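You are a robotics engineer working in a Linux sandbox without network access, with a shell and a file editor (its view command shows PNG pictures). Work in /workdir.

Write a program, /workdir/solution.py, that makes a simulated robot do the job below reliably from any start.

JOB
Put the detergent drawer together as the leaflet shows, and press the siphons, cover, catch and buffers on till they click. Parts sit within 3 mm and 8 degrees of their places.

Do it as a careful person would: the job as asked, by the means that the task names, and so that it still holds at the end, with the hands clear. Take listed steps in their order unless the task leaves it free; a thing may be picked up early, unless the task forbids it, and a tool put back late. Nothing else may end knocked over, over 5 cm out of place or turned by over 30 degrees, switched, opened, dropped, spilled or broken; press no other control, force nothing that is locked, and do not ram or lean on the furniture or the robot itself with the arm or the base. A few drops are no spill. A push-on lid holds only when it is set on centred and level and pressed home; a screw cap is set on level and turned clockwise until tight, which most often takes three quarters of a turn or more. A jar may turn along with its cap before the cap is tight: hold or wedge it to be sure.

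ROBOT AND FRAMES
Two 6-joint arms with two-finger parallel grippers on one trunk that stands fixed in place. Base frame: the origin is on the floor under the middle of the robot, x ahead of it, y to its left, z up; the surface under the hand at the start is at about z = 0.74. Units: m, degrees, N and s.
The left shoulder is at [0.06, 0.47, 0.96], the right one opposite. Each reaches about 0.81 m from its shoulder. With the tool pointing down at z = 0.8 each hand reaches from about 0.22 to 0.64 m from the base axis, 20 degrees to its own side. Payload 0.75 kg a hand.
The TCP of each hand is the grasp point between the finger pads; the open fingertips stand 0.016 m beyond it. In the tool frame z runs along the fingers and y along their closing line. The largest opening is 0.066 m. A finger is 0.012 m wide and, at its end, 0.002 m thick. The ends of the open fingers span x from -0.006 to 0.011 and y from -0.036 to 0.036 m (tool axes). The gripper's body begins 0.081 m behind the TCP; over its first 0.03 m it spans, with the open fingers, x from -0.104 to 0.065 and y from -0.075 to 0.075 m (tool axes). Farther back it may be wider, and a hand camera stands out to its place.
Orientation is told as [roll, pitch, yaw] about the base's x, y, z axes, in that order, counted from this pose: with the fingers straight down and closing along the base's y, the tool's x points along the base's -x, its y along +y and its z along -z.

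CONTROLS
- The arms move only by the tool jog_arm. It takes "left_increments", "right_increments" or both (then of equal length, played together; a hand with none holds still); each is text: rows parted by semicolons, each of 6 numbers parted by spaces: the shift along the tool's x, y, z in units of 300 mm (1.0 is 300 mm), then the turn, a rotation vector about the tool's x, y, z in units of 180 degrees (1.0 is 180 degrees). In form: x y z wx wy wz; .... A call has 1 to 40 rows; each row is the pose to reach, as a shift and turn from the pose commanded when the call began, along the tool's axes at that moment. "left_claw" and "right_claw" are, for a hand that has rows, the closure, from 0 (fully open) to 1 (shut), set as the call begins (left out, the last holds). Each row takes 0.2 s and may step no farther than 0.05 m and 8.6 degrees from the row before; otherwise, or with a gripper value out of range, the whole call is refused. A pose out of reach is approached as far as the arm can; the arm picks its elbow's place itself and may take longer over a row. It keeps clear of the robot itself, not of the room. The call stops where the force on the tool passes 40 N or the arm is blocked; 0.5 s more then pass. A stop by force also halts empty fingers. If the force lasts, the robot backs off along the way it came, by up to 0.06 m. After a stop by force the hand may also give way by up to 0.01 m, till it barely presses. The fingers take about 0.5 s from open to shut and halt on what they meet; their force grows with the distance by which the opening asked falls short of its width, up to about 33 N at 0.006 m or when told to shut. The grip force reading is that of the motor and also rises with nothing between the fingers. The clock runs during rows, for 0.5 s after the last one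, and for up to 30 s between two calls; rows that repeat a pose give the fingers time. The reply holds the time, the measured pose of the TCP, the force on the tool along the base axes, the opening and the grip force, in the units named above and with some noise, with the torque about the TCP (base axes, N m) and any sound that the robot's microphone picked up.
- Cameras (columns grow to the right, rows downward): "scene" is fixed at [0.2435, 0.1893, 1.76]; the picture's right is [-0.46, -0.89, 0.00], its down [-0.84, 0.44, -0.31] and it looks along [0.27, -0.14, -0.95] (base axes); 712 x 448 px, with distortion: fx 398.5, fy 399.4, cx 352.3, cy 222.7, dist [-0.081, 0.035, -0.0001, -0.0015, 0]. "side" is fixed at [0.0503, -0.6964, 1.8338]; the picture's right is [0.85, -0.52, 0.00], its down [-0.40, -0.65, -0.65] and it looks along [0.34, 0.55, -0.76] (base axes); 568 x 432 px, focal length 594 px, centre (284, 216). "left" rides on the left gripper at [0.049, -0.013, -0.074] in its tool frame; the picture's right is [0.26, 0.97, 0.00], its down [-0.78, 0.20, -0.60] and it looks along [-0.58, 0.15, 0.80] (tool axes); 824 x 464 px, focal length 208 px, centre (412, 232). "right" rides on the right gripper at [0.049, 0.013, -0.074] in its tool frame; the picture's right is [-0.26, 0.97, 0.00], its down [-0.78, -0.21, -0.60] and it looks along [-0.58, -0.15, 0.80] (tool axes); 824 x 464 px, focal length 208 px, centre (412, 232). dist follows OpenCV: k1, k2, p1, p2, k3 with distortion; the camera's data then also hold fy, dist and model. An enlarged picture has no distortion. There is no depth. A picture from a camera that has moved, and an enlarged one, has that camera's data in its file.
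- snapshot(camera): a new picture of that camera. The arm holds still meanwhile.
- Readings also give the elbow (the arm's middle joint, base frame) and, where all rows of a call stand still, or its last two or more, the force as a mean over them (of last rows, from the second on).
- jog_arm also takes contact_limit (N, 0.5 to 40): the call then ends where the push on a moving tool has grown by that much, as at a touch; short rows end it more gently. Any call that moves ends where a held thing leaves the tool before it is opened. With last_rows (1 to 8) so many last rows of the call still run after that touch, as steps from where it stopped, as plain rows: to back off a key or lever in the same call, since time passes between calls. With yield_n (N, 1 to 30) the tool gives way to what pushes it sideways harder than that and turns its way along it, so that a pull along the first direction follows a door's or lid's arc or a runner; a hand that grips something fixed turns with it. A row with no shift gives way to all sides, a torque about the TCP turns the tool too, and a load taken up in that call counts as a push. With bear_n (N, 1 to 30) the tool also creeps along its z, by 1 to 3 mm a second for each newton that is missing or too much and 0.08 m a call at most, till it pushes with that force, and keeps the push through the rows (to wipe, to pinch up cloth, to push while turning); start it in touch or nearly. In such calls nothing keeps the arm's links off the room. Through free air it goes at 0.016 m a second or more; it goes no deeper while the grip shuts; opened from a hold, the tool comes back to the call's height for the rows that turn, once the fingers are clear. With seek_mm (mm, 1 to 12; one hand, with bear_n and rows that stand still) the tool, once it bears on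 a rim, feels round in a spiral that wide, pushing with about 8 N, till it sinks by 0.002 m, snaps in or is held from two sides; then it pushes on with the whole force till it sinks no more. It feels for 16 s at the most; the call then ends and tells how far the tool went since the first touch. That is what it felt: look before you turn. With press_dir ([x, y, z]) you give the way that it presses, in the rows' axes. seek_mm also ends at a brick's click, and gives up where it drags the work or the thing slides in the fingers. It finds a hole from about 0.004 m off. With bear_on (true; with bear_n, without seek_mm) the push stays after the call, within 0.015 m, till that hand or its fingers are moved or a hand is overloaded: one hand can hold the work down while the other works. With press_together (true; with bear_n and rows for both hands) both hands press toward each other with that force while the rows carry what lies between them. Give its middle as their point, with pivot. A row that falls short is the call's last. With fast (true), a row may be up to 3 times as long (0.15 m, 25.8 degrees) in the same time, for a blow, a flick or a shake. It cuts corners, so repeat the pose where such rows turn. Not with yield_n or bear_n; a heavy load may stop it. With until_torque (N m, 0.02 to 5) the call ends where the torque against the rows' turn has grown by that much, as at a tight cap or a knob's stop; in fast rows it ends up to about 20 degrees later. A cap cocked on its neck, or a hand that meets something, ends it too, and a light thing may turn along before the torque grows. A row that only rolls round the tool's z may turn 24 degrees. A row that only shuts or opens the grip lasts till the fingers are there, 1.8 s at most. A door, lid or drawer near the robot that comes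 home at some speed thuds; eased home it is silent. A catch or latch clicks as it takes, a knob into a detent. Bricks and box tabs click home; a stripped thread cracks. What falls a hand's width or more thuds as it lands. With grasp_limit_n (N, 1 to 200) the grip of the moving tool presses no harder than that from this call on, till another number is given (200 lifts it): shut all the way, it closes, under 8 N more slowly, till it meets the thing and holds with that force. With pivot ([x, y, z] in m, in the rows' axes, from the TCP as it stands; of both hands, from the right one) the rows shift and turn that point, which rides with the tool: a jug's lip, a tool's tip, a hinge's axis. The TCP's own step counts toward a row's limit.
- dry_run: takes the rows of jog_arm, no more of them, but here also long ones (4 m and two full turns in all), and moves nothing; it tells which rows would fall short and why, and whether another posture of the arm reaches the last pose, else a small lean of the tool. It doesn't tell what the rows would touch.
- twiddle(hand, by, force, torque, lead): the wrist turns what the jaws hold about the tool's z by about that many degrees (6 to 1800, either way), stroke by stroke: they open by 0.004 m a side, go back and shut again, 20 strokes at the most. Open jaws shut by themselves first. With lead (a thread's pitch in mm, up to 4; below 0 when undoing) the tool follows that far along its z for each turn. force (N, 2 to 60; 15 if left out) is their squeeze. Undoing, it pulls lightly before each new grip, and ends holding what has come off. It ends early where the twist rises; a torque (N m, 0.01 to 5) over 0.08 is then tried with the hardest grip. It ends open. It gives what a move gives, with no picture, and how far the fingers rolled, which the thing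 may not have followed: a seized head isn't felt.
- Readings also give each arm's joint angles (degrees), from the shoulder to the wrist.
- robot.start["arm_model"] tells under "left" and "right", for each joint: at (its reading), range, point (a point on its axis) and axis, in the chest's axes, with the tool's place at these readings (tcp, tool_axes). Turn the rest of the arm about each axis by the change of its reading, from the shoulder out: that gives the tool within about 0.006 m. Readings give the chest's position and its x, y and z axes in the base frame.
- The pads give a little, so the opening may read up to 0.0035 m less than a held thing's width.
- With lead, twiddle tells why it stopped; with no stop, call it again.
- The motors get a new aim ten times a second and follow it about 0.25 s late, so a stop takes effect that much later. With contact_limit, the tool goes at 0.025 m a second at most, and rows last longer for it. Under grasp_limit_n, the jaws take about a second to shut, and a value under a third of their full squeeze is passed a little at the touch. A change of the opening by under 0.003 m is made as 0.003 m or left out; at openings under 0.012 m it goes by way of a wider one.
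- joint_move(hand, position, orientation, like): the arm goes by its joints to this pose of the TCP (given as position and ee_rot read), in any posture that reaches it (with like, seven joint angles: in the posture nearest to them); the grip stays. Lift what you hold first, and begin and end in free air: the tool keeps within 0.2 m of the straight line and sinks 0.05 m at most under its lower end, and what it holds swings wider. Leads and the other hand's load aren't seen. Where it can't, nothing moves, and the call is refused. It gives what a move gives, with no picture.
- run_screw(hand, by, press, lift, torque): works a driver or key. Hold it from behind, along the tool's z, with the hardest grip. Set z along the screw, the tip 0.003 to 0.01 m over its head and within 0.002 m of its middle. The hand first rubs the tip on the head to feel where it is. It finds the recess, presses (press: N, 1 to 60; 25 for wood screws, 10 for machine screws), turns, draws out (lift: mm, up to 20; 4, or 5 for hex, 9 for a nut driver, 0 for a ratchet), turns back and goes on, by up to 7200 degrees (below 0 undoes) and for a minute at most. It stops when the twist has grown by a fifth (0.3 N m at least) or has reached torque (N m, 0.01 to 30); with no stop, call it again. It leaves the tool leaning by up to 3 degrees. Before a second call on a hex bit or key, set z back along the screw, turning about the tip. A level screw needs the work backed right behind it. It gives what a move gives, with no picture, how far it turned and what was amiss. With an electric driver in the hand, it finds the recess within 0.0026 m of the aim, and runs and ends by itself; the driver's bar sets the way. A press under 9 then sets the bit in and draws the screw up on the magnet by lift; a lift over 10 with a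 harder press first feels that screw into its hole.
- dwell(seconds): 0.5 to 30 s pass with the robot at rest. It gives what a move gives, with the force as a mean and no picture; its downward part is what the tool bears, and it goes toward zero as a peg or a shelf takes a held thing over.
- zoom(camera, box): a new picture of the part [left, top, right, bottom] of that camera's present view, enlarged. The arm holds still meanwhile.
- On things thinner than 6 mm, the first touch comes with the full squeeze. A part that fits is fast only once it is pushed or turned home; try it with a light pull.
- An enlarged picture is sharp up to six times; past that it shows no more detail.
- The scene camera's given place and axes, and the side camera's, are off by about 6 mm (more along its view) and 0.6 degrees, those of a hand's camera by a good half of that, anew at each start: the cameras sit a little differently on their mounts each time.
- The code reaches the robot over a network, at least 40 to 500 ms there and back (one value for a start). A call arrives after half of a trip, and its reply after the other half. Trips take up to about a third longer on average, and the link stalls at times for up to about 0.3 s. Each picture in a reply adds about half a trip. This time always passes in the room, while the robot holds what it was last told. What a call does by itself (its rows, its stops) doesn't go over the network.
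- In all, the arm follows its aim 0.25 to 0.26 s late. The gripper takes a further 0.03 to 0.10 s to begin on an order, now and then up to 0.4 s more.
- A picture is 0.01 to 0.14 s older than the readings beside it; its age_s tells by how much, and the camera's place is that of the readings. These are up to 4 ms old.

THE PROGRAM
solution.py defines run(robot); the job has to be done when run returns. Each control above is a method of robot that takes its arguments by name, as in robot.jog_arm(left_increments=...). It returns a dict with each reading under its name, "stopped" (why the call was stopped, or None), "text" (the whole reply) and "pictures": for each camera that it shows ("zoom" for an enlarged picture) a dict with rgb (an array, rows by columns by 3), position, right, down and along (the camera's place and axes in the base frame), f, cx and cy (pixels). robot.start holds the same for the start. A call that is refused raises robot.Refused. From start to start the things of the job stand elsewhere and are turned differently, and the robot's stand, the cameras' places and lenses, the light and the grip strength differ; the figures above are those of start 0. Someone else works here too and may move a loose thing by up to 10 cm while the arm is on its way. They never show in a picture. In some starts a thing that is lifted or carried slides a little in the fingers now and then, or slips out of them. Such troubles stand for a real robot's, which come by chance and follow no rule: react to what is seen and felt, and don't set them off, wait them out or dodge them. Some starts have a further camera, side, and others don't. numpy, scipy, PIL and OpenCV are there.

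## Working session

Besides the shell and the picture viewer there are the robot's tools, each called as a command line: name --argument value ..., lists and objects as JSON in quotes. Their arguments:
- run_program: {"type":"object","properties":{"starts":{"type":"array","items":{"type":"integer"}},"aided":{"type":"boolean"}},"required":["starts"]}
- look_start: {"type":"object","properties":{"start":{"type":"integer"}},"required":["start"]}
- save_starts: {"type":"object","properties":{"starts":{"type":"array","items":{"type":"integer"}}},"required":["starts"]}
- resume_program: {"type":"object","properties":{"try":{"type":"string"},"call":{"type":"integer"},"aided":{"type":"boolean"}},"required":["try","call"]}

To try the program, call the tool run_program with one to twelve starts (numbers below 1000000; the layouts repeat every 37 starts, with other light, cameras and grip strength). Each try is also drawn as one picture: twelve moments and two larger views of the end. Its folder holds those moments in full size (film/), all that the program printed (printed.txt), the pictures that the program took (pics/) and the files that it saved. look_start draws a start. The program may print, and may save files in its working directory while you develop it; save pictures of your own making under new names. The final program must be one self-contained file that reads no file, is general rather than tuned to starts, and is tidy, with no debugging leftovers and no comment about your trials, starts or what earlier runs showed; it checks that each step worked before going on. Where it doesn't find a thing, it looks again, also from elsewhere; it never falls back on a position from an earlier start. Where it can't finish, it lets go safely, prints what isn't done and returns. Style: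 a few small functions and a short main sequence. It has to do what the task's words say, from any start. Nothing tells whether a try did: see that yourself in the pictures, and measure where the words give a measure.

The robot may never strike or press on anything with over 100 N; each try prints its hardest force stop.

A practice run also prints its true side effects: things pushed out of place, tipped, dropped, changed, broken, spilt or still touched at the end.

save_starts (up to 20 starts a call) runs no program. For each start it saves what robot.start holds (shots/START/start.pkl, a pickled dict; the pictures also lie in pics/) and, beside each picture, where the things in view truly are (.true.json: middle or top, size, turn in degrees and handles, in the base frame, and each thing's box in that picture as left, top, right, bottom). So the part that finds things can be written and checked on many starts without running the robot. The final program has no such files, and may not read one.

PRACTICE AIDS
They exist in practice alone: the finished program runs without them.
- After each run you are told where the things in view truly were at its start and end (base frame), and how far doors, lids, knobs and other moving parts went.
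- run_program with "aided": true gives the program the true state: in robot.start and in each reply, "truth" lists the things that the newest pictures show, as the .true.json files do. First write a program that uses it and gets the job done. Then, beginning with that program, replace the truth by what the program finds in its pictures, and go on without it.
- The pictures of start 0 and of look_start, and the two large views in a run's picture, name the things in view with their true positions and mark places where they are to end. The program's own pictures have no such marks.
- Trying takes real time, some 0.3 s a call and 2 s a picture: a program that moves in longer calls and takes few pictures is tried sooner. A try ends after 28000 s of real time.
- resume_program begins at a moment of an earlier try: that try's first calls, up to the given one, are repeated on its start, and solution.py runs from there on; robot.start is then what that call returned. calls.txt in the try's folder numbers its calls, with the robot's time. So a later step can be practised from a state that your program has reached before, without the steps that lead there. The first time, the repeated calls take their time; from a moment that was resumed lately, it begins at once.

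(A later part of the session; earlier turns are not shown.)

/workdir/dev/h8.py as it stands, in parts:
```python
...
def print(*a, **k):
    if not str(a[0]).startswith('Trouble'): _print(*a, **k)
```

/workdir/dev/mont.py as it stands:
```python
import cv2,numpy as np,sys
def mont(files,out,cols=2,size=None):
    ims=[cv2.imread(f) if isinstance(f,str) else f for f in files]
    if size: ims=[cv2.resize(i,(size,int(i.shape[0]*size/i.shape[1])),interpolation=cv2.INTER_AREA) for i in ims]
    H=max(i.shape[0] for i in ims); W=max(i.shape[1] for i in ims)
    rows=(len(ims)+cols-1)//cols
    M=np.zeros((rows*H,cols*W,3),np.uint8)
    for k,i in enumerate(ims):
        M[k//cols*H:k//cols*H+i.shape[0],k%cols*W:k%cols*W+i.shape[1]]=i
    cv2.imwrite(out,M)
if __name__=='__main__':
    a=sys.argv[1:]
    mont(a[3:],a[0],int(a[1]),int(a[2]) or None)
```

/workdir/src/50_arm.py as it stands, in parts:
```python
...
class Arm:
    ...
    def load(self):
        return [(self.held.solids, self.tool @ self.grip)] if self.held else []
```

run_program --starts '[26,27,28,29,30,31,32,33,34,35,36]'

```text
start 26: the program ran to its end; ended at 1142 s after 644 calls; force stops 0; side effects: none; picture: runs/059_start26/film.png
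truly, at the start (base frame, m): long divider middle [0.501, 0.185, 0.768], turned 16.0 degrees; long divider middle [0.514, 0.139, 0.768], turned 16.0 degrees; liquid gate middle [0.658, -0.289, 0.776], turned -70.0 degrees; prewash baffle middle [0.703, -0.273, 0.776], turned -70.0 degrees; powder sieve middle [0.638, -0.439, 0.771], turned -75.0 degrees; drawer front middle [0.486, 0.31, 0.77], turned -57.0 degrees; blue siphon middle [0.517, -0.301, 0.76], turned -109.0 degrees; pink siphon middle [0.577, -0.324, 0.76], turned -94.0 degrees; softener cover middle [0.55, -0.449, 0.749], turned -87.0 degrees; rubber buffer middle [0.39, -0.16, 0.748], turned -76.0 degrees; rubber buffer middle [0.466, -0.359, 0.748], turned -73.0 degrees; release catch middle [0.371, -0.307, 0.749], turned -107.0 degrees; divider holder middle [0.507, 0.164, 0.748], turned -74.0 degrees; detergent drawer middle [0.55, -0.082, 0.773], turned -90.0 degrees
truly, at the end (base frame, m): long divider middle [0.521, -0.08, 0.77], turned -90.0 degrees; long divider middle [0.566, -0.08, 0.77], turned 90.0 degrees; liquid gate middle [0.499, -0.1, 0.778], turned 0.0 degrees; prewash baffle middle [0.589, -0.06, 0.778], turned -1.0 degrees; powder sieve middle [0.587, -0.153, 0.778], turned -90.0 degrees; drawer front middle [0.544, 0.053, 0.778], turned -90.0 degrees; blue siphon middle [0.544, -0.164, 0.768], turned -97.0 degrees; pink siphon middle [0.544, -0.018, 0.768], turned -50.0 degrees; softener cover middle [0.544, -0.146, 0.802], turned -91.0 degrees; rubber buffer middle [0.494, -0.208, 0.787], turned -28.0 degrees; rubber buffer middle [0.594, -0.208, 0.787], turned 1.0 degrees; release catch middle [0.544, -0.208, 0.788], turned -90.0 degrees
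The drawer is put together.

start 27: the program ran to its end; ended at 843 s after 595 calls; force stops 0; side effects: none; picture: runs/059_start27/film.png
truly, at the start (base frame, m): long divider middle [0.556, 0.281, 0.768], turned -9.0 degrees; long divider middle [0.549, 0.234, 0.768], turned -9.0 degrees; liquid gate middle [0.624, -0.194, 0.776], turned -96.0 degrees; prewash baffle middle [0.671, -0.199, 0.776], turned -96.0 degrees; powder sieve middle [0.672, -0.316, 0.771], turned -72.0 degrees; drawer front middle [0.584, 0.376, 0.77], turned -100.0 degrees; blue siphon middle [0.438, -0.176, 0.76], turned -114.0 degrees; pink siphon middle [0.567, -0.252, 0.76], turned -106.0 degrees; softener cover middle [0.552, -0.334, 0.749], turned -62.0 degrees; rubber buffer middle [0.345, -0.054, 0.748], turned -60.0 degrees; rubber buffer middle [0.368, -0.155, 0.748], turned -75.0 degrees; release catch middle [0.386, -0.217, 0.749], turned -69.0 degrees; detergent drawer middle [0.55, 0.018, 0.773], turned -90.0 degrees; gate holder middle [0.647, -0.197, 0.748], turned -96.0 degrees
truly, at the end (base frame, m): long divider middle [0.519, 0.015, 0.77], turned -92.0 degrees; long divider middle [0.564, 0.013, 0.77], turned 88.0 degrees; liquid gate middle [0.497, -0.004, 0.778], turned -2.0 degrees; prewash baffle middle [0.587, 0.032, 0.778], turned -2.0 degrees; powder sieve middle [0.583, -0.06, 0.778], turned -92.0 degrees; drawer front middle [0.546, 0.147, 0.778], turned -92.0 degrees; blue siphon middle [0.539, -0.07, 0.768], turned -106.0 degrees; pink siphon middle [0.544, 0.076, 0.768], turned -95.0 degrees; softener cover middle [0.539, -0.052, 0.802], turned -92.0 degrees; rubber buffer middle [0.587, -0.116, 0.787], turned -24.0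 degrees; rubber buffer middle [0.487, -0.112, 0.787], turned -50.0 degrees; release catch middle [0.537, -0.114, 0.788], turned -93.0 degrees
Trouble: the fingers did not close on the near buffer.
The drawer is put together.

start 28: the program ran to its end; ended at 977 s after 588 calls; force stops 0; side effects: none; picture: runs/059_start28/film.png
truly, at the start (base frame, m): long divider middle [0.576, 0.304, 0.768], turned 1.0 degrees; long divider middle [0.577, 0.256, 0.768], turned 1.0 degrees; liquid gate middle [0.65, -0.205, 0.776], turned -81.0 degrees; prewash baffle middle [0.698, -0.197, 0.776], turned -81.0 degrees; powder sieve middle [0.65, -0.327, 0.771], turned -92.0 degrees; drawer front middle [0.601, 0.39, 0.77], turned -85.0 degrees; blue siphon middle [0.582, -0.198, 0.76], turned -106.0 degrees; pink siphon middle [0.445, -0.227, 0.76], turned -105.0 degrees; softener cover middle [0.559, -0.35, 0.749], turned -69.0 degrees; rubber buffer middle [0.544, -0.232, 0.748], turned -115.0 degrees; rubber buffer middle [0.374, -0.212, 0.748], turned -55.0 degrees; release catch middle [0.399, -0.287, 0.749], turned -78.0 degrees; detergent drawer middle [0.55, 0.018, 0.773], turned -90.0 degrees; divider holder middle [0.576, 0.283, 0.748], turned -89.0 degrees
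truly, at the end (base frame, m): long divider middle [0.521, 0.015, 0.77], turned -92.0 degrees; long divider middle [0.566, 0.013, 0.77], turned 88.0 degrees; liquid gate middle [0.498, -0.005, 0.778], turned -1.0 degrees; prewash baffle middle [0.589, 0.033, 0.778], turned -1.0 degrees; powder sieve middle [0.586, -0.06, 0.778], turned -92.0 degrees; drawer front middle [0.547, 0.147, 0.778], turned -92.0 degrees; blue siphon middle [0.541, -0.07, 0.768], turned -99.0 degrees; pink siphon middle [0.545, 0.076, 0.768], turned 60.0 degrees; softener cover middle [0.542, -0.052, 0.802], turned -92.0 degrees; rubber buffer middle [0.49, -0.112, 0.787], turned -61.0 degrees; rubber buffer middle [0.59, -0.115, 0.787], turned -3.0 degrees; release catch middle [0.54, -0.114, 0.788], turned -92.0 degrees
The drawer is put together.

start 29: the program ran to its end; ended at 889 s after 604 calls; force stops 0; side effects: none; picture: runs/059_start29/film.png
truly, at the start (base frame, m): long divider middle [0.593, 0.284, 0.768], turned -6.0 degrees; long divider middle [0.588, 0.237, 0.768], turned -6.0 degrees; liquid gate middle [0.604, -0.208, 0.776], turned -79.0 degrees; prewash baffle middle [0.651, -0.199, 0.776], turned -79.0 degrees; powder sieve middle [0.631, -0.293, 0.771], turned -60.0 degrees; drawer front middle [0.519, 0.354, 0.77], turned -87.0 degrees; blue siphon middle [0.525, -0.184, 0.76], turned -82.0 degrees; pink siphon middle [0.541, -0.23, 0.76], turned -79.0 degrees; softener cover middle [0.534, -0.339, 0.749], turned -87.0 degrees; rubber buffer middle [0.446, -0.174, 0.748], turned -87.0 degrees; rubber buffer middle [0.383, -0.125, 0.748], turned -95.0 degrees; release catch middle [0.424, -0.222, 0.749], turned -106.0 degrees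; detergent drawer middle [0.55, 0.018, 0.773], turned -90.0 degrees; divider holder middle [0.591, 0.263, 0.748], turned -96.0 degrees
truly, at the end (base frame, m): long divider middle [0.519, 0.015, 0.77], turned -91.0 degrees; long divider middle [0.564, 0.014, 0.77], turned 89.0 degrees; liquid gate middle [0.497, -0.005, 0.778], turned -2.0 degrees; prewash baffle middle [0.587, 0.033, 0.778], turned -1.0 degrees; powder sieve middle [0.585, -0.059, 0.778], turned -92.0 degrees; drawer front middle [0.545, 0.147, 0.778], turned -91.0 degrees; blue siphon middle [0.54, -0.07, 0.768], turned -67.0 degrees; pink siphon middle [0.543, 0.076, 0.768], turned -95.0 degrees; softener cover middle [0.54, -0.052, 0.802], turned -92.0 degrees; rubber buffer middle [0.489, -0.112, 0.787], turned -46.0 degrees; rubber buffer middle [0.589, -0.115, 0.787], turned -59.0 degrees; release catch middle [0.539, -0.114, 0.788], turned -92.0 degrees
Trouble: the fingers did not close on the cover.
The drawer is put together.

start 30: the program ran to its end; ended at 866 s after 564 calls; force stops 0; side effects: none; picture: runs/059_start30/film.png
truly, at the start (base frame, m): long divider middle [0.5, 0.287, 0.768], turned -4.0 degrees; long divider middle [0.497, 0.239, 0.768], turned -4.0 degrees; liquid gate middle [0.632, -0.213, 0.776], turned -81.0 degrees; prewash baffle middle [0.68, -0.205, 0.776], turned -81.0 degrees; powder sieve middle [0.711, -0.291, 0.771], turned -85.0 degrees; drawer front middle [0.653, 0.406, 0.77], turned -93.0 degrees; blue siphon middle [0.549, -0.174, 0.76], turned -92.0 degrees; pink siphon middle [0.582, -0.202, 0.76], turned -98.0 degrees; softener cover middle [0.605, -0.33, 0.749], turned -63.0 degrees; rubber buffer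 middle [0.424, -0.152, 0.748], turned -90.0 degrees; rubber buffer middle [0.357, -0.212, 0.748], turned -50.0 degrees; release catch middle [0.416, -0.197, 0.749], turned -109.0 degrees; detergent drawer middle [0.55, 0.018, 0.773], turned -90.0 degrees; divider holder middle [0.499, 0.266, 0.748], turned -94.0 degrees
truly, at the end (base frame, m): long divider middle [0.522, 0.017, 0.77], turned -91.0 degrees; long divider middle [0.567, 0.015, 0.77], turned 89.0 degrees; liquid gate middle [0.499, -0.003, 0.778], turned -1.0 degrees; prewash baffle middle [0.59, 0.035, 0.778], turned 0.0 degrees; powder sieve middle [0.588, -0.058, 0.778], turned -92.0 degrees; drawer front middle [0.547, 0.15, 0.778], turned -91.0 degrees; blue siphon middle [0.542, -0.068, 0.768], turned -97.0 degrees; pink siphon middle [0.546, 0.078, 0.768], turned -67.0 degrees; softener cover middle [0.543, -0.05, 0.802], turned -92.0 degrees; rubber buffer middle [0.491, -0.11, 0.787], turned -76.0 degrees; rubber buffer middle [0.591, -0.113, 0.787], turned -4.0 degrees; release catch middle [0.541, -0.112, 0.788], turned -91.0 degrees
The drawer is put together.

start 31: the program ran to its end; ended at 971 s after 564 calls; force stops 0; side effects: none; picture: runs/059_start31/film.png
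truly, at the start (base frame, m): long divider middle [0.447, 0.279, 0.768], turned -2.0 degrees; long divider middle [0.445, 0.231, 0.768], turned -2.0 degrees; liquid gate middle [0.63, -0.205, 0.776], turned -93.0 degrees; prewash baffle middle [0.678, -0.208, 0.776], turned -93.0 degrees; powder sieve middle [0.691, -0.327, 0.771], turned -105.0 degrees; drawer front middle [0.577, 0.371, 0.77], turned -96.0 degrees; blue siphon middle [0.553, -0.198, 0.76], turned -71.0 degrees; pink siphon middle [0.529, -0.236, 0.76], turned -94.0 degrees; softener cover middle [0.594, -0.318, 0.749], turned -72.0 degrees; rubber buffer middle [0.435, -0.215, 0.748], turned -97.0 degrees; rubber buffer middle [0.391, -0.153, 0.748], turned -115.0 degrees; release catch middle [0.46, -0.303, 0.749], turned -80.0 degrees; divider holder middle [0.446, 0.257, 0.748], turned -92.0 degrees; detergent drawer middle [0.55, 0.018, 0.773], turned -90.0 degrees
truly, at the end (base frame, m): long divider middle [0.518, 0.011, 0.77], turned -92.0 degrees; long divider middle [0.563, 0.01, 0.77], turned 88.0 degrees; liquid gate middle [0.496, -0.009, 0.778], turned -2.0 degrees; prewash baffle middle [0.585, 0.029, 0.778], turned -2.0 degrees; powder sieve middle [0.582, -0.064, 0.778], turned -92.0 degrees; drawer front middle [0.544, 0.143, 0.778], turned -92.0 degrees; blue siphon middle [0.538, -0.074, 0.768], turned -63.0 degrees; pink siphon middle [0.543, 0.072, 0.768], turned -64.0 degrees; softener cover middle [0.538, -0.056, 0.802], turned -92.0 degrees; rubber buffer middle [0.586, -0.119, 0.787], turned -33.0 degrees; rubber buffer middle [0.486, -0.116, 0.787], turned -101.0 degrees; release catch middle [0.536, -0.118, 0.788], turned -92.0 degrees
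The drawer is put together.

start 32: the program ran to its end; ended at 1017 s after 639 calls; force stops 0; side effects: none; picture: runs/059_start32/film.png
truly, at the start (base frame, m): long divider middle [0.561, 0.304, 0.768], turned -6.0 degrees; long divider middle [0.556, 0.257, 0.768], turned -6.0 degrees; liquid gate middle [0.617, -0.194, 0.776], turned -88.0 degrees; prewash baffle middle [0.665, -0.193, 0.776], turned -88.0 degrees; powder sieve middle [0.663, -0.297, 0.771], turned -54.0 degrees; drawer front middle [0.556, 0.412, 0.77], turned -86.0 degrees; blue siphon middle [0.528, -0.18, 0.76], turned -62.0 degrees; pink siphon middle [0.54, -0.223, 0.76], turned -88.0 degrees; softener cover middle [0.579, -0.313, 0.749], turned -103.0 degrees; rubber buffer middle [0.418, -0.069, 0.748], turned -64.0 degrees; rubber buffer middle [0.427, -0.113, 0.748], turned -96.0 degrees; release catch middle [0.432, -0.281, 0.749], turned -77.0 degrees; detergent drawer middle [0.55, 0.018, 0.773], turned -90.0 degrees; divider holder middle [0.558, 0.283, 0.748], turned -96.0 degrees
truly, at the end (base frame, m): long divider middle [0.519, 0.013, 0.77], turned -92.0 degrees; long divider middle [0.564, 0.011, 0.77], turned 88.0 degrees; liquid gate middle [0.497, -0.006, 0.778], turned -2.0 degrees; prewash baffle middle [0.586, 0.03, 0.778], turned -1.0 degrees; powder sieve middle [0.584, -0.062, 0.778], turned -92.0 degrees; drawer front middle [0.546, 0.145, 0.778], turned -92.0 degrees; blue siphon middle [0.538, -0.072, 0.768], turned -71.0 degrees; pink siphon middle [0.544, 0.074, 0.768], turned -72.0 degrees; softener cover middle [0.539, -0.054, 0.802], turned -92.0 degrees; rubber buffer middle [0.587, -0.117, 0.787], turned -23.0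 degrees; rubber buffer middle [0.487, -0.114, 0.787], turned -43.0 degrees; release catch middle [0.537, -0.116, 0.788], turned -92.0 degrees
The drawer is put together.

start 33: the program ran to its end; ended at 824 s after 591 calls; force stops 0; side effects: none; picture: runs/059_start33/film.png
truly, at the start (base frame, m): long divider middle [0.603, 0.287, 0.768], turned -5.0 degrees; long divider middle [0.599, 0.239, 0.768], turned -5.0 degrees; liquid gate middle [0.615, -0.209, 0.776], turned -89.0 degrees; prewash baffle middle [0.663, -0.209, 0.776], turned -89.0 degrees; powder sieve middle [0.623, -0.295, 0.771], turned -71.0 degrees; drawer front middle [0.454, 0.386, 0.77], turned -102.0 degrees; blue siphon middle [0.518, -0.198, 0.76], turned -62.0 degrees; pink siphon middle [0.434, -0.262, 0.76], turned -101.0 degrees; softener cover middle [0.549, -0.31, 0.749], turned -102.0 degrees; rubber buffer middle [0.41, -0.076, 0.748], turned -50.0 degrees; rubber buffer middle [0.445, -0.193, 0.748], turned -104.0 degrees; release catch middle [0.393, -0.268, 0.749], turned -65.0 degrees; detergent drawer middle [0.55, 0.018, 0.773], turned -90.0 degrees
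truly, at the end (base frame, m): long divider middle [0.519, 0.013, 0.77], turned -91.0 degrees; long divider middle [0.563, 0.012, 0.77], turned 89.0 degrees; liquid gate middle [0.497, -0.007, 0.778], turned -1.0 degrees; prewash baffle middle [0.585, 0.032, 0.778], turned -1.0 degrees; powder sieve middle [0.583, -0.062, 0.778], turned -91.0 degrees; drawer front middle [0.544, 0.145, 0.778], turned -91.0 degrees; blue siphon middle [0.539, -0.072, 0.768], turned -57.0 degrees; pink siphon middle [0.542, 0.074, 0.768], turned -133.0 degrees; softener cover middle [0.54, -0.054, 0.802], turned -92.0 degrees; rubber buffer middle [0.589, -0.117, 0.787], turned -13.0 degrees; rubber buffer middle [0.489, -0.115, 0.787], turned -52.0 degrees; release catch middle [0.539, -0.116, 0.788], turned -91.0 degrees
The drawer is put together.

start 34: the program ran to its end; ended at 819 s after 594 calls; force stops 0; side effects: none; picture: runs/059_start34/film.png
truly, at the start (base frame, m): long divider middle [0.565, 0.277, 0.768], turned 1.0 degrees; long divider middle [0.566, 0.229, 0.768], turned 1.0 degrees; liquid gate middle [0.612, -0.195, 0.776], turned -81.0 degrees; prewash baffle middle [0.66, -0.187, 0.776], turned -81.0 degrees; powder sieve middle [0.667, -0.312, 0.771], turned -98.0 degrees; drawer front middle [0.566, 0.389, 0.77], turned -61.0 degrees; blue siphon middle [0.56, -0.196, 0.76], turned -61.0 degrees; pink siphon middle [0.539, -0.236, 0.76], turned -95.0 degrees; softener cover middle [0.585, -0.321, 0.749], turned -119.0 degrees; rubber buffer middle [0.396, -0.056, 0.748], turned -95.0 degrees; rubber buffer middle [0.341, -0.128, 0.748], turned -60.0 degrees; release catch middle [0.436, -0.25, 0.749], turned -68.0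 degrees; detergent drawer middle [0.55, 0.018, 0.773], turned -90.0 degrees; divider holder middle [0.565, 0.256, 0.748], turned -89.0 degrees
truly, at the end (base frame, m): long divider middle [0.519, 0.016, 0.77], turned -92.0 degrees; long divider middle [0.564, 0.014, 0.77], turned 88.0 degrees; liquid gate middle [0.497, -0.004, 0.778], turned -1.0 degrees; prewash baffle middle [0.587, 0.033, 0.778], turned -2.0 degrees; powder sieve middle [0.585, -0.06, 0.778], turned -91.0 degrees; drawer front middle [0.547, 0.147, 0.778], turned -91.0 degrees; blue siphon middle [0.54, -0.069, 0.768], turned -37.0 degrees; pink siphon middle [0.544, 0.077, 0.768], turned -89.0 degrees; softener cover middle [0.54, -0.051, 0.802], turned -92.0 degrees; rubber buffer middle [0.589, -0.115, 0.787], turned -62.0 degrees; rubber buffer middle [0.489, -0.112, 0.787], turned -39.0 degrees; release catch middle [0.539, -0.113, 0.788], turned -91.0 degrees
The drawer is put together.

start 35: the program ran to its end; ended at 947 s after 574 calls; force stops 0; side effects: none; picture: runs/059_start35/film.png
truly, at the start (base frame, m): long divider middle [0.625, 0.295, 0.768], turned -10.0 degrees; long divider middle [0.616, 0.248, 0.768], turned -10.0 degrees; liquid gate middle [0.649, -0.192, 0.776], turned -91.0 degrees; prewash baffle middle [0.697, -0.193, 0.776], turned -91.0 degrees; powder sieve middle [0.67, -0.323, 0.771], turned -105.0 degrees; drawer front middle [0.467, 0.395, 0.77], turned -99.0 degrees; blue siphon middle [0.539, -0.202, 0.76], turned -69.0 degrees; pink siphon middle [0.603, -0.207, 0.76], turned -85.0 degrees; softener cover middle [0.57, -0.318, 0.749], turned -90.0 degrees; rubber buffer middle [0.42, -0.097, 0.748], turned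 -58.0 degrees; rubber buffer middle [0.436, -0.202, 0.748], turned -64.0 degrees; release catch middle [0.427, -0.311, 0.749], turned -88.0 degrees; detergent drawer middle [0.55, 0.018, 0.773], turned -90.0 degrees
truly, at the end (base frame, m): long divider middle [0.52, 0.014, 0.77], turned -92.0 degrees; long divider middle [0.564, 0.012, 0.77], turned 88.0 degrees; liquid gate middle [0.497, -0.006, 0.778], turned -2.0 degrees; prewash baffle middle [0.588, 0.031, 0.778], turned -2.0 degrees; powder sieve middle [0.584, -0.061, 0.778], turned -92.0 degrees; drawer front middle [0.547, 0.146, 0.778], turned -92.0 degrees; blue siphon middle [0.539, -0.071, 0.768], turned -54.0 degrees; pink siphon middle [0.544, 0.075, 0.768], turned -85.0 degrees; softener cover middle [0.54, -0.053, 0.802], turned -92.0 degrees; rubber buffer middle [0.587, -0.117, 0.787], turned -15.0 degrees; rubber buffer middle [0.487, -0.113, 0.787], turned -20.0 degrees; release catch middle [0.537, -0.115, 0.788], turned -92.0 degrees
The drawer is put together.

start 36: the program ran to its end; ended at 941 s after 620 calls; force stops 0; side effects: none; picture: runs/059_start36/film.png
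truly, at the start (base frame, m): long divider middle [0.576, 0.271, 0.768], turned -3.0 degrees; long divider middle [0.573, 0.223, 0.768], turned -3.0 degrees; liquid gate middle [0.625, -0.196, 0.776], turned -94.0 degrees; prewash baffle middle [0.673, -0.199, 0.776], turned -94.0 degrees; powder sieve middle [0.683, -0.307, 0.771], turned -100.0 degrees; drawer front middle [0.48, 0.379, 0.77], turned -66.0 degrees; blue siphon middle [0.52, -0.185, 0.76], turned -80.0 degrees; pink siphon middle [0.523, -0.22, 0.76], turned -78.0 degrees; softener cover middle [0.545, -0.337, 0.749], turned -67.0 degrees; rubber buffer middle [0.373, -0.134, 0.748], turned -112.0 degrees; rubber buffer middle [0.393, -0.204, 0.748], turned -57.0 degrees; release catch middle [0.465, -0.304, 0.749], turned -114.0 degrees; detergent drawer middle [0.55, 0.018, 0.773], turned -90.0 degrees; divider holder middle [0.575, 0.25, 0.748], turned -93.0 degrees
truly, at the end (base frame, m): long divider middle [0.521, 0.019, 0.77], turned -91.0 degrees; long divider middle [0.566, 0.018, 0.77], turned 89.0 degrees; liquid gate middle [0.499, -0.001, 0.778], turned 0.0 degrees; prewash baffle middle [0.588, 0.037, 0.778], turned 0.0 degrees; powder sieve middle [0.587, -0.055, 0.778], turned -91.0 degrees; drawer front middle [0.545, 0.151, 0.778], turned -91.0 degrees; blue siphon middle [0.543, -0.066, 0.768], turned -74.0 degrees; pink siphon middle [0.544, 0.08, 0.768], turned -64.0 degrees; softener cover middle [0.543, -0.048, 0.802], turned -91.0 degrees; rubber buffer middle [0.592, -0.11, 0.787], turned -89.0 degrees; rubber buffer middle [0.492, -0.109, 0.787], turned -4.0 degrees; release catch middle [0.542, -0.11, 0.788], turned -90.0 degrees
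Trouble: the fingers did not close on the cover.
The drawer is put together.
```

```bash
cd /workdir; ls runs/059_start26 runs/059_start26/film; python3 - <<'E'
import numpy as np
# near div, far div, gate, baffle, sieve, front, blue, pink, cover, bufA, bufB, catch  (true end x, y in mm)
D={26:"521 -80 566 -80 499 -100 589 -60 587 -153 544 53 544 -164 544 -18 544 -146 494 -208 594 -208 544 -208",
27:"519 15 564 13 497 -4 587 32 583 -60 546 147 539 -70 544 76 539 -52 487 -112 587 -116 537 -114",
28:"521 15 566 13 498 -5 589 33 586 -60 547 147 541 -70 545 76 542 -52 490 -112 590 -115 540 -114",
29:"519 15 564 14 497 -5 587 33 585 -59 545 147 540 -70 543 76 540 -52 489 -112 589 -115 539 -114",
30:"522 17 567 15 499 -3 590 35 588 -58 547 150 542 -68 546 78 543 -50 491 -110 591 -113 541 -112",
31:"518 11 563 10 496 -9 585 29 582 -64 544 143 538 -74 543 72 538 -56 486 -116 586 -119 536 -118",
32:"519 13 564 11 497 -6 586 30 584 -62 546 145 538 -72 544 74 539 -54 487 -114 587 -117 537 -116",
33:"519 13 563 12 497 -7 585 32 583 -62 544 145 539 -72 542 74 540 -54 489 -115 589 -117 539 -116",
34:"519 16 564 14 497 -4 587 33 585 -60 547 147 540 -69 544 77 540 -51 489 -112 589 -115 539 -113",
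35:"520 14 564 12 497 -6 588 31 584 -61 547 146 539 -71 544 75 540 -53 487 -113 587 -117 537 -115",
36:"521 19 566 18 499 -1 588 37 587 -55 545 151 543 -66 544 80 543 -48 492 -109 592 -110 542 -110"}
seat=np.array([(0,-22.5),(0,22.5),(20,-44.5),(-20,44.5),(73,44.5),(-133,0),(84,0),(-62,0),(66,0),(128,-50),(128,50),(128,0)],float)
names='near far gate baffle sieve front blue pink cover bufA bufB catch'.split()
for s,t in D.items():
    P=np.array(t.split(),float).reshape(-1,2); k=[6,7,9,10,11]   # parts on round posts give the drawer's frame
    a,b=seat[k]-seat[k].mean(0),P[k]-P[k].mean(0); th=np.arctan2((a[:,0]*b[:,1]-a[:,1]*b[:,0]).sum(),(a*b).sum())
    R=np.array([[np.cos(th),-np.sin(th)],[np.sin(th),np.cos(th)]]); e=np.linalg.norm((P-P[k].mean(0))@R+seat[k].mean(0)-seat,axis=1)
    c=P[k].mean(0)-R@seat[k].mean(0)
    print(s,'worst %.1f mm (%s)'%(e.max(),names[e.argmax()]),'drawer at',c.round(),'turn %.1f'%np.degrees(th))
E
python3 - <<'E'
import glob,cv2,numpy as np
t=[]
for s in range(26,37):
    f=sorted(glob.glob(f'/workdir/runs/059_start{s}/film/*'))
    if s==26: print(f)
    a=cv2.imread(f[-1]); a=cv2.resize(a,(520,int(a.shape[0]*520/a.shape[1]))); cv2.putText(a,str(s),(5,25),0,0.9,(0,0,255),2); t.append(a)
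h=max(a.shape[0] for a in t); t=[cv2.copyMakeBorder(a,0,h-a.shape[0],0,0,0) for a in t]+[np.zeros((h,520,3),np.uint8)]
cv2.imwrite('/workdir/v/ends.jpg',np.vstack([np.hstack(t[k:k+3]) for k in range(0,12,3)]))
E
```

```text
runs/059_start26:
calls.txt
film
film.png
pics
printed.txt
solution.py

runs/059_start26/film:
00_0s.png
01_34s.png
02_76s.png
03_121s.png
04_178s.png
05_258s.png
06_401s.png
07_562s.png
08_736s.png
09_860s.png
10_1006s.png
11_1142s.png
26 worst 1.5 mm (sieve) drawer at [544. -80.] turn -90.0
27 worst 0.9 mm (sieve) drawer at [542.  14.] turn -92.1
28 worst 0.6 mm (baffle) drawer at [543.  14.] turn -91.5
29 worst 0.9 mm (sieve) drawer at [542.  14.] turn -91.3
30 worst 1.3 mm (front) drawer at [544.  16.] turn -91.5
31 worst 1.5 mm (front) drawer at [541.  10.] turn -92.1
32 worst 0.9 mm (baffle) drawer at [542.  12.] turn -92.1
33 worst 1.3 mm (sieve) drawer at [541.  12.] turn -90.9
34 worst 1.3 mm (front) drawer at [542.  15.] turn -91.5
35 worst 1.0 mm (baffle) drawer at [542.  13.] turn -92.1
36 worst 0.7 mm (baffle) drawer at [543.  18.] turn -90.6
['/workdir/runs/059_start26/film/00_0s.png', '/workdir/runs/059_start26/film/01_34s.png', '/workdir/runs/059_start26/film/02_76s.png', '/workdir/runs/059_start26/film/03_121s.png', '/workdir/runs/059_start26/film/04_178s.png', '/workdir/runs/059_start26/film/05_258s.png', '/workdir/runs/059_start26/film/06_401s.png', '/workdir/runs/059_start26/film/07_562s.png', '/workdir/runs/059_start26/film/08_736s.png', '/workdir/runs/059_start26/film/09_860s.png', '/workdir/runs/059_start26/film/10_1006s.png', '/workdir/runs/059_start26/film/11_1142s.png']
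```

View /workdir/v/ends.jpg

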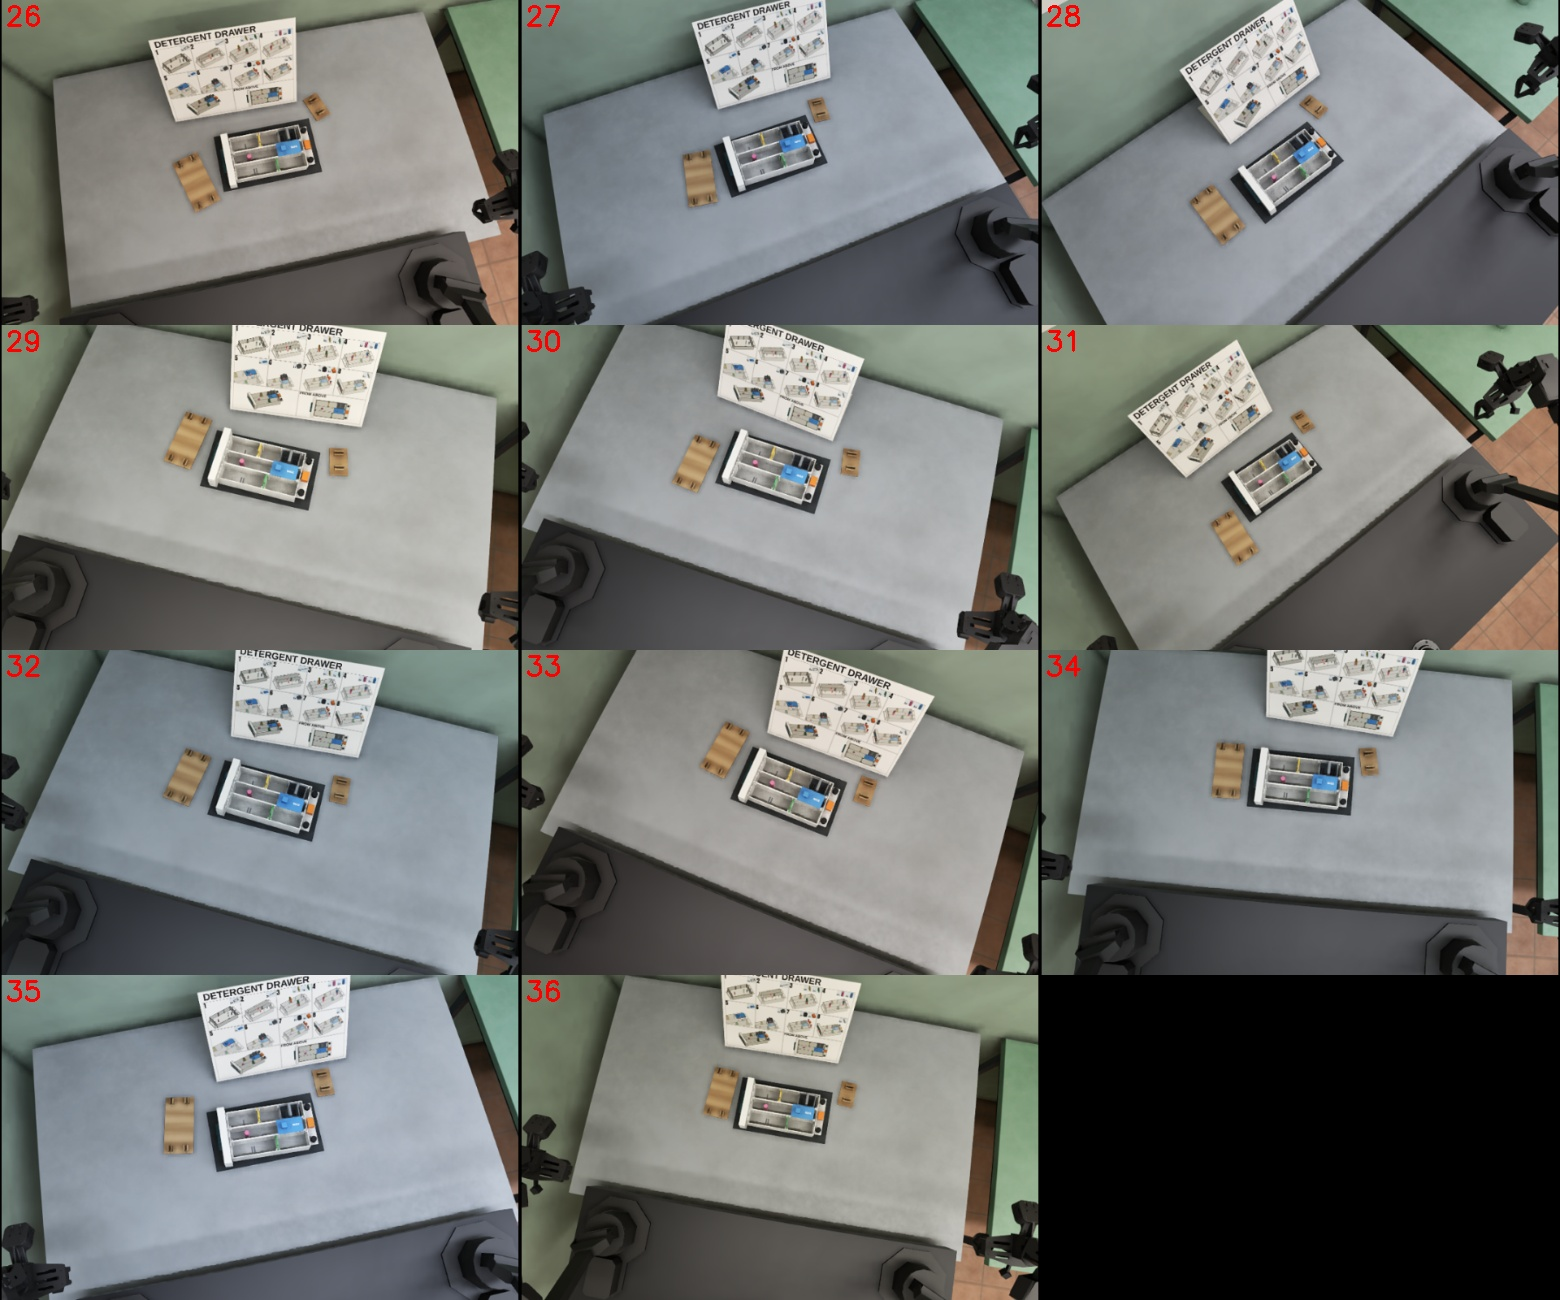

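View /workdir/runs/059_start36/film.png

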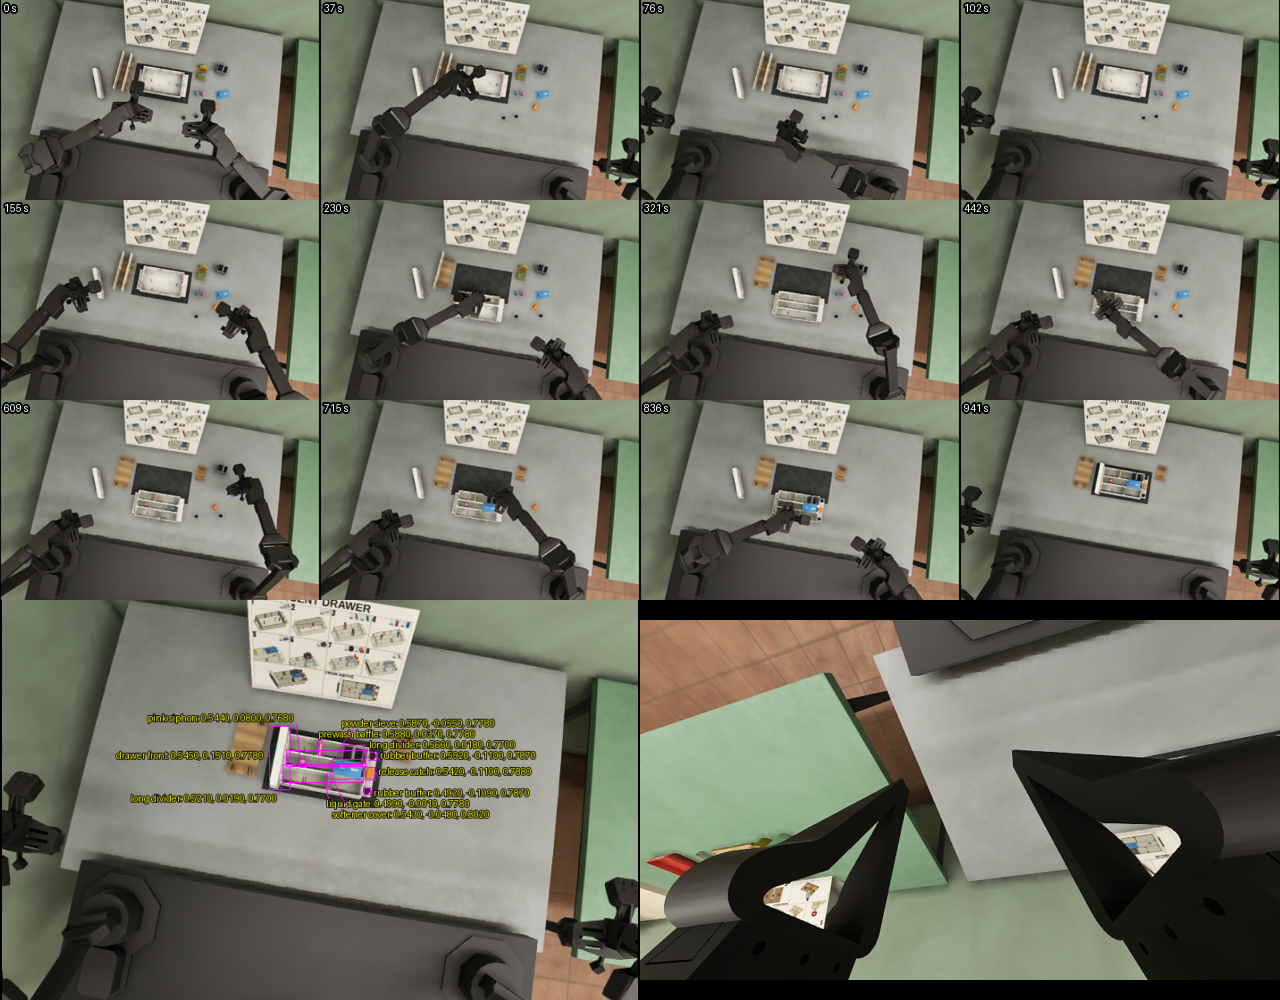

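```bash
cd /workdir; cmp solution.py runs/059_start26/solution.py && cmp solution.py bak/final_1.py && echo same; for r in 058_start185 059_start27 059_start29 059_start36; do echo $r; grep -n joint_move runs/$r/calls.txt | tr '\n' ';'; echo; done; ls runs/059_start36/pics | sed -n '1,8p'; ls runs/059_start36/pics | wc -l; sed -n '1,8p' runs/059_start36/calls.txt
```

```text
same
058_start185
1:1 2.3 s joint_move;2:2 4.5 s joint_move;77:77 141.6 s joint_move;78:78 142.4 s joint_move;622:622 856.1 s joint_move;623:623 856.9 s joint_move;
059_start27
1:1 2.5 s joint_move;2:2 4.6 s joint_move;454:454 644.2 s joint_move;455:455 645.0 s joint_move;594:594 842.6 s joint_move;595:595 843.4 s joint_move;
059_start29
1:1 2.4 s joint_move;2:2 3.9 s joint_move;364:364 551.2 s joint_move;365:365 552.1 s joint_move;603:603 888.5 s joint_move;604:604 889.4 s joint_move;
059_start36
1:1 2.4 s joint_move;2:2 4.8 s joint_move;370:370 577.7 s joint_move;371:371 578.6 s joint_move;619:619 939.8 s joint_move;620:620 940.7 s joint_move;
000_left.json
000_left.png
000_right.json
000_right.png
000_scene.json
000_scene.png
000_side.json
000_side.png
536
1 2.4 s joint_move
2 4.8 s joint_move
3 5.0 s zoom
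4 5.7 s zoom
5 7.2 s zoom
6 8.0 s zoom
7 8.9 s zoom
8 9.4 s zoom
```

```bash
cd /workdir; python3 - <<'E'
import glob,cv2,numpy as np,json,os
rows=[]
for r,c in (('058_start185',78),('059_start27',455),('059_start29',365),('059_start36',371)):
    calls=[l.split() for l in open(f'runs/{r}/calls.txt')]
    n=sum(1 for l in calls[:c] if l[-1] in('zoom','snapshot'))
    F=[f for f in sorted(glob.glob(f'runs/{r}/pics/*.png')) if not os.path.basename(f).startswith('000')]
    scene=[f for f in F if json.load(open(f[:-4]+'.json')).get('position',[0,0,0])[2]>1.4]
    wide=[f for f in scene if json.load(open(f[:-4]+'.json'))['f']<800]
    num=lambda f:int(os.path.basename(f).split('_')[0])
    print(r,n,len(F),[os.path.basename(f) for f in wide])
E
```

```text
058_start185 38 261 ['003_zoom.png', '006_zoom.png', '007_zoom.png', '101_zoom.png']
059_start27 195 249 ['003_zoom.png', '006_zoom.png', '007_zoom.png', '504_zoom.png']
059_start29 159 252 ['003_zoom.png', '005_zoom.png', '007_zoom.png', '412_zoom.png']
059_start36 165 264 ['003_zoom.png', '006_zoom.png', '007_zoom.png', '418_zoom.png']
```

```bash
cd /workdir; python3 dev/mont.py v/m.jpg 2 700 runs/058_start185/pics/007_zoom.png runs/058_start185/pics/101_zoom.png runs/059_start27/pics/007_zoom.png runs/059_start27/pics/504_zoom.png runs/059_start29/pics/007_zoom.png runs/059_start29/pics/412_zoom.png runs/059_start36/pics/007_zoom.png runs/059_start36/pics/418_zoom.png
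```

```text
(no output)
```

View /workdir/v/m.jpg

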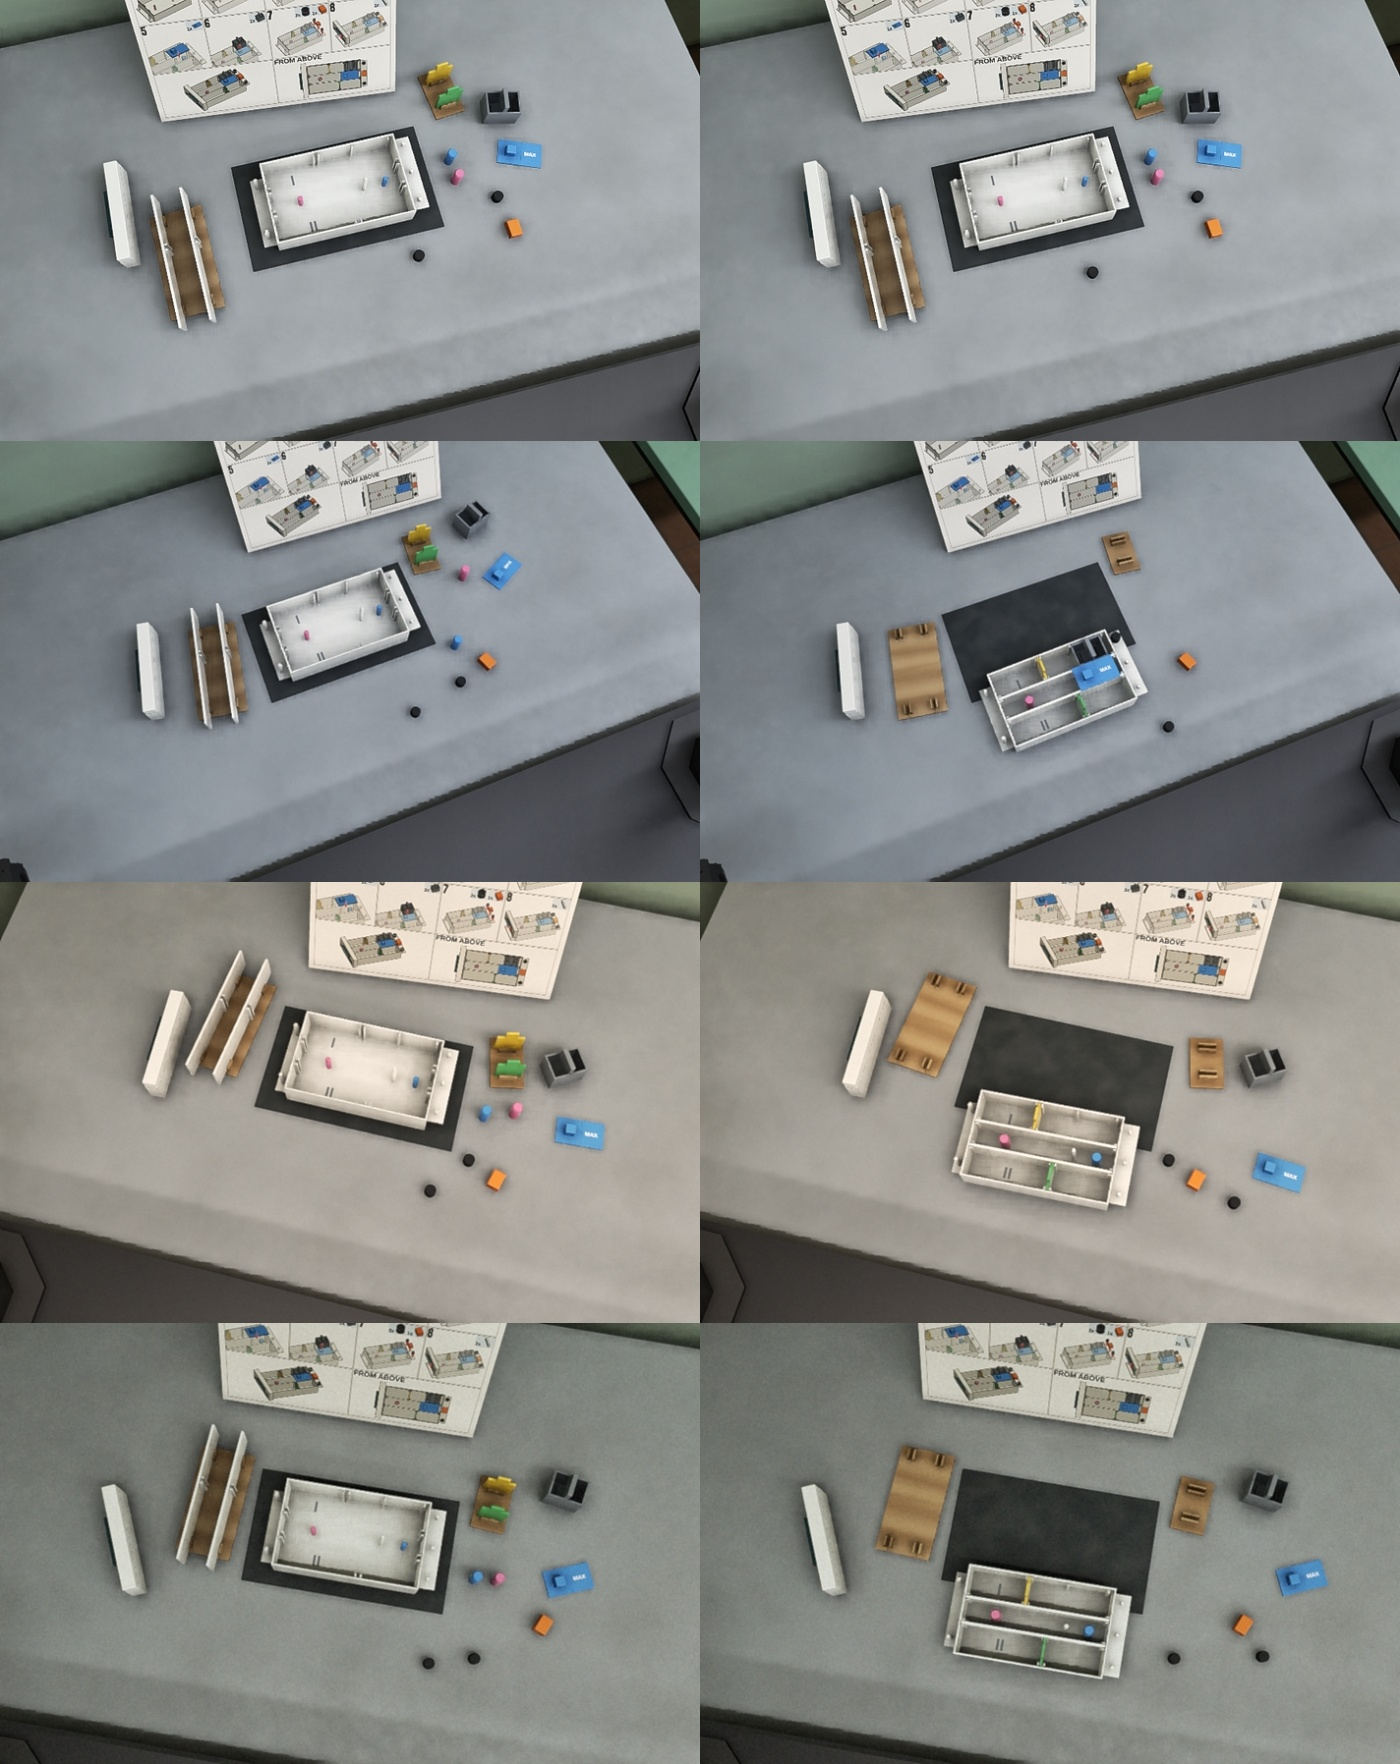

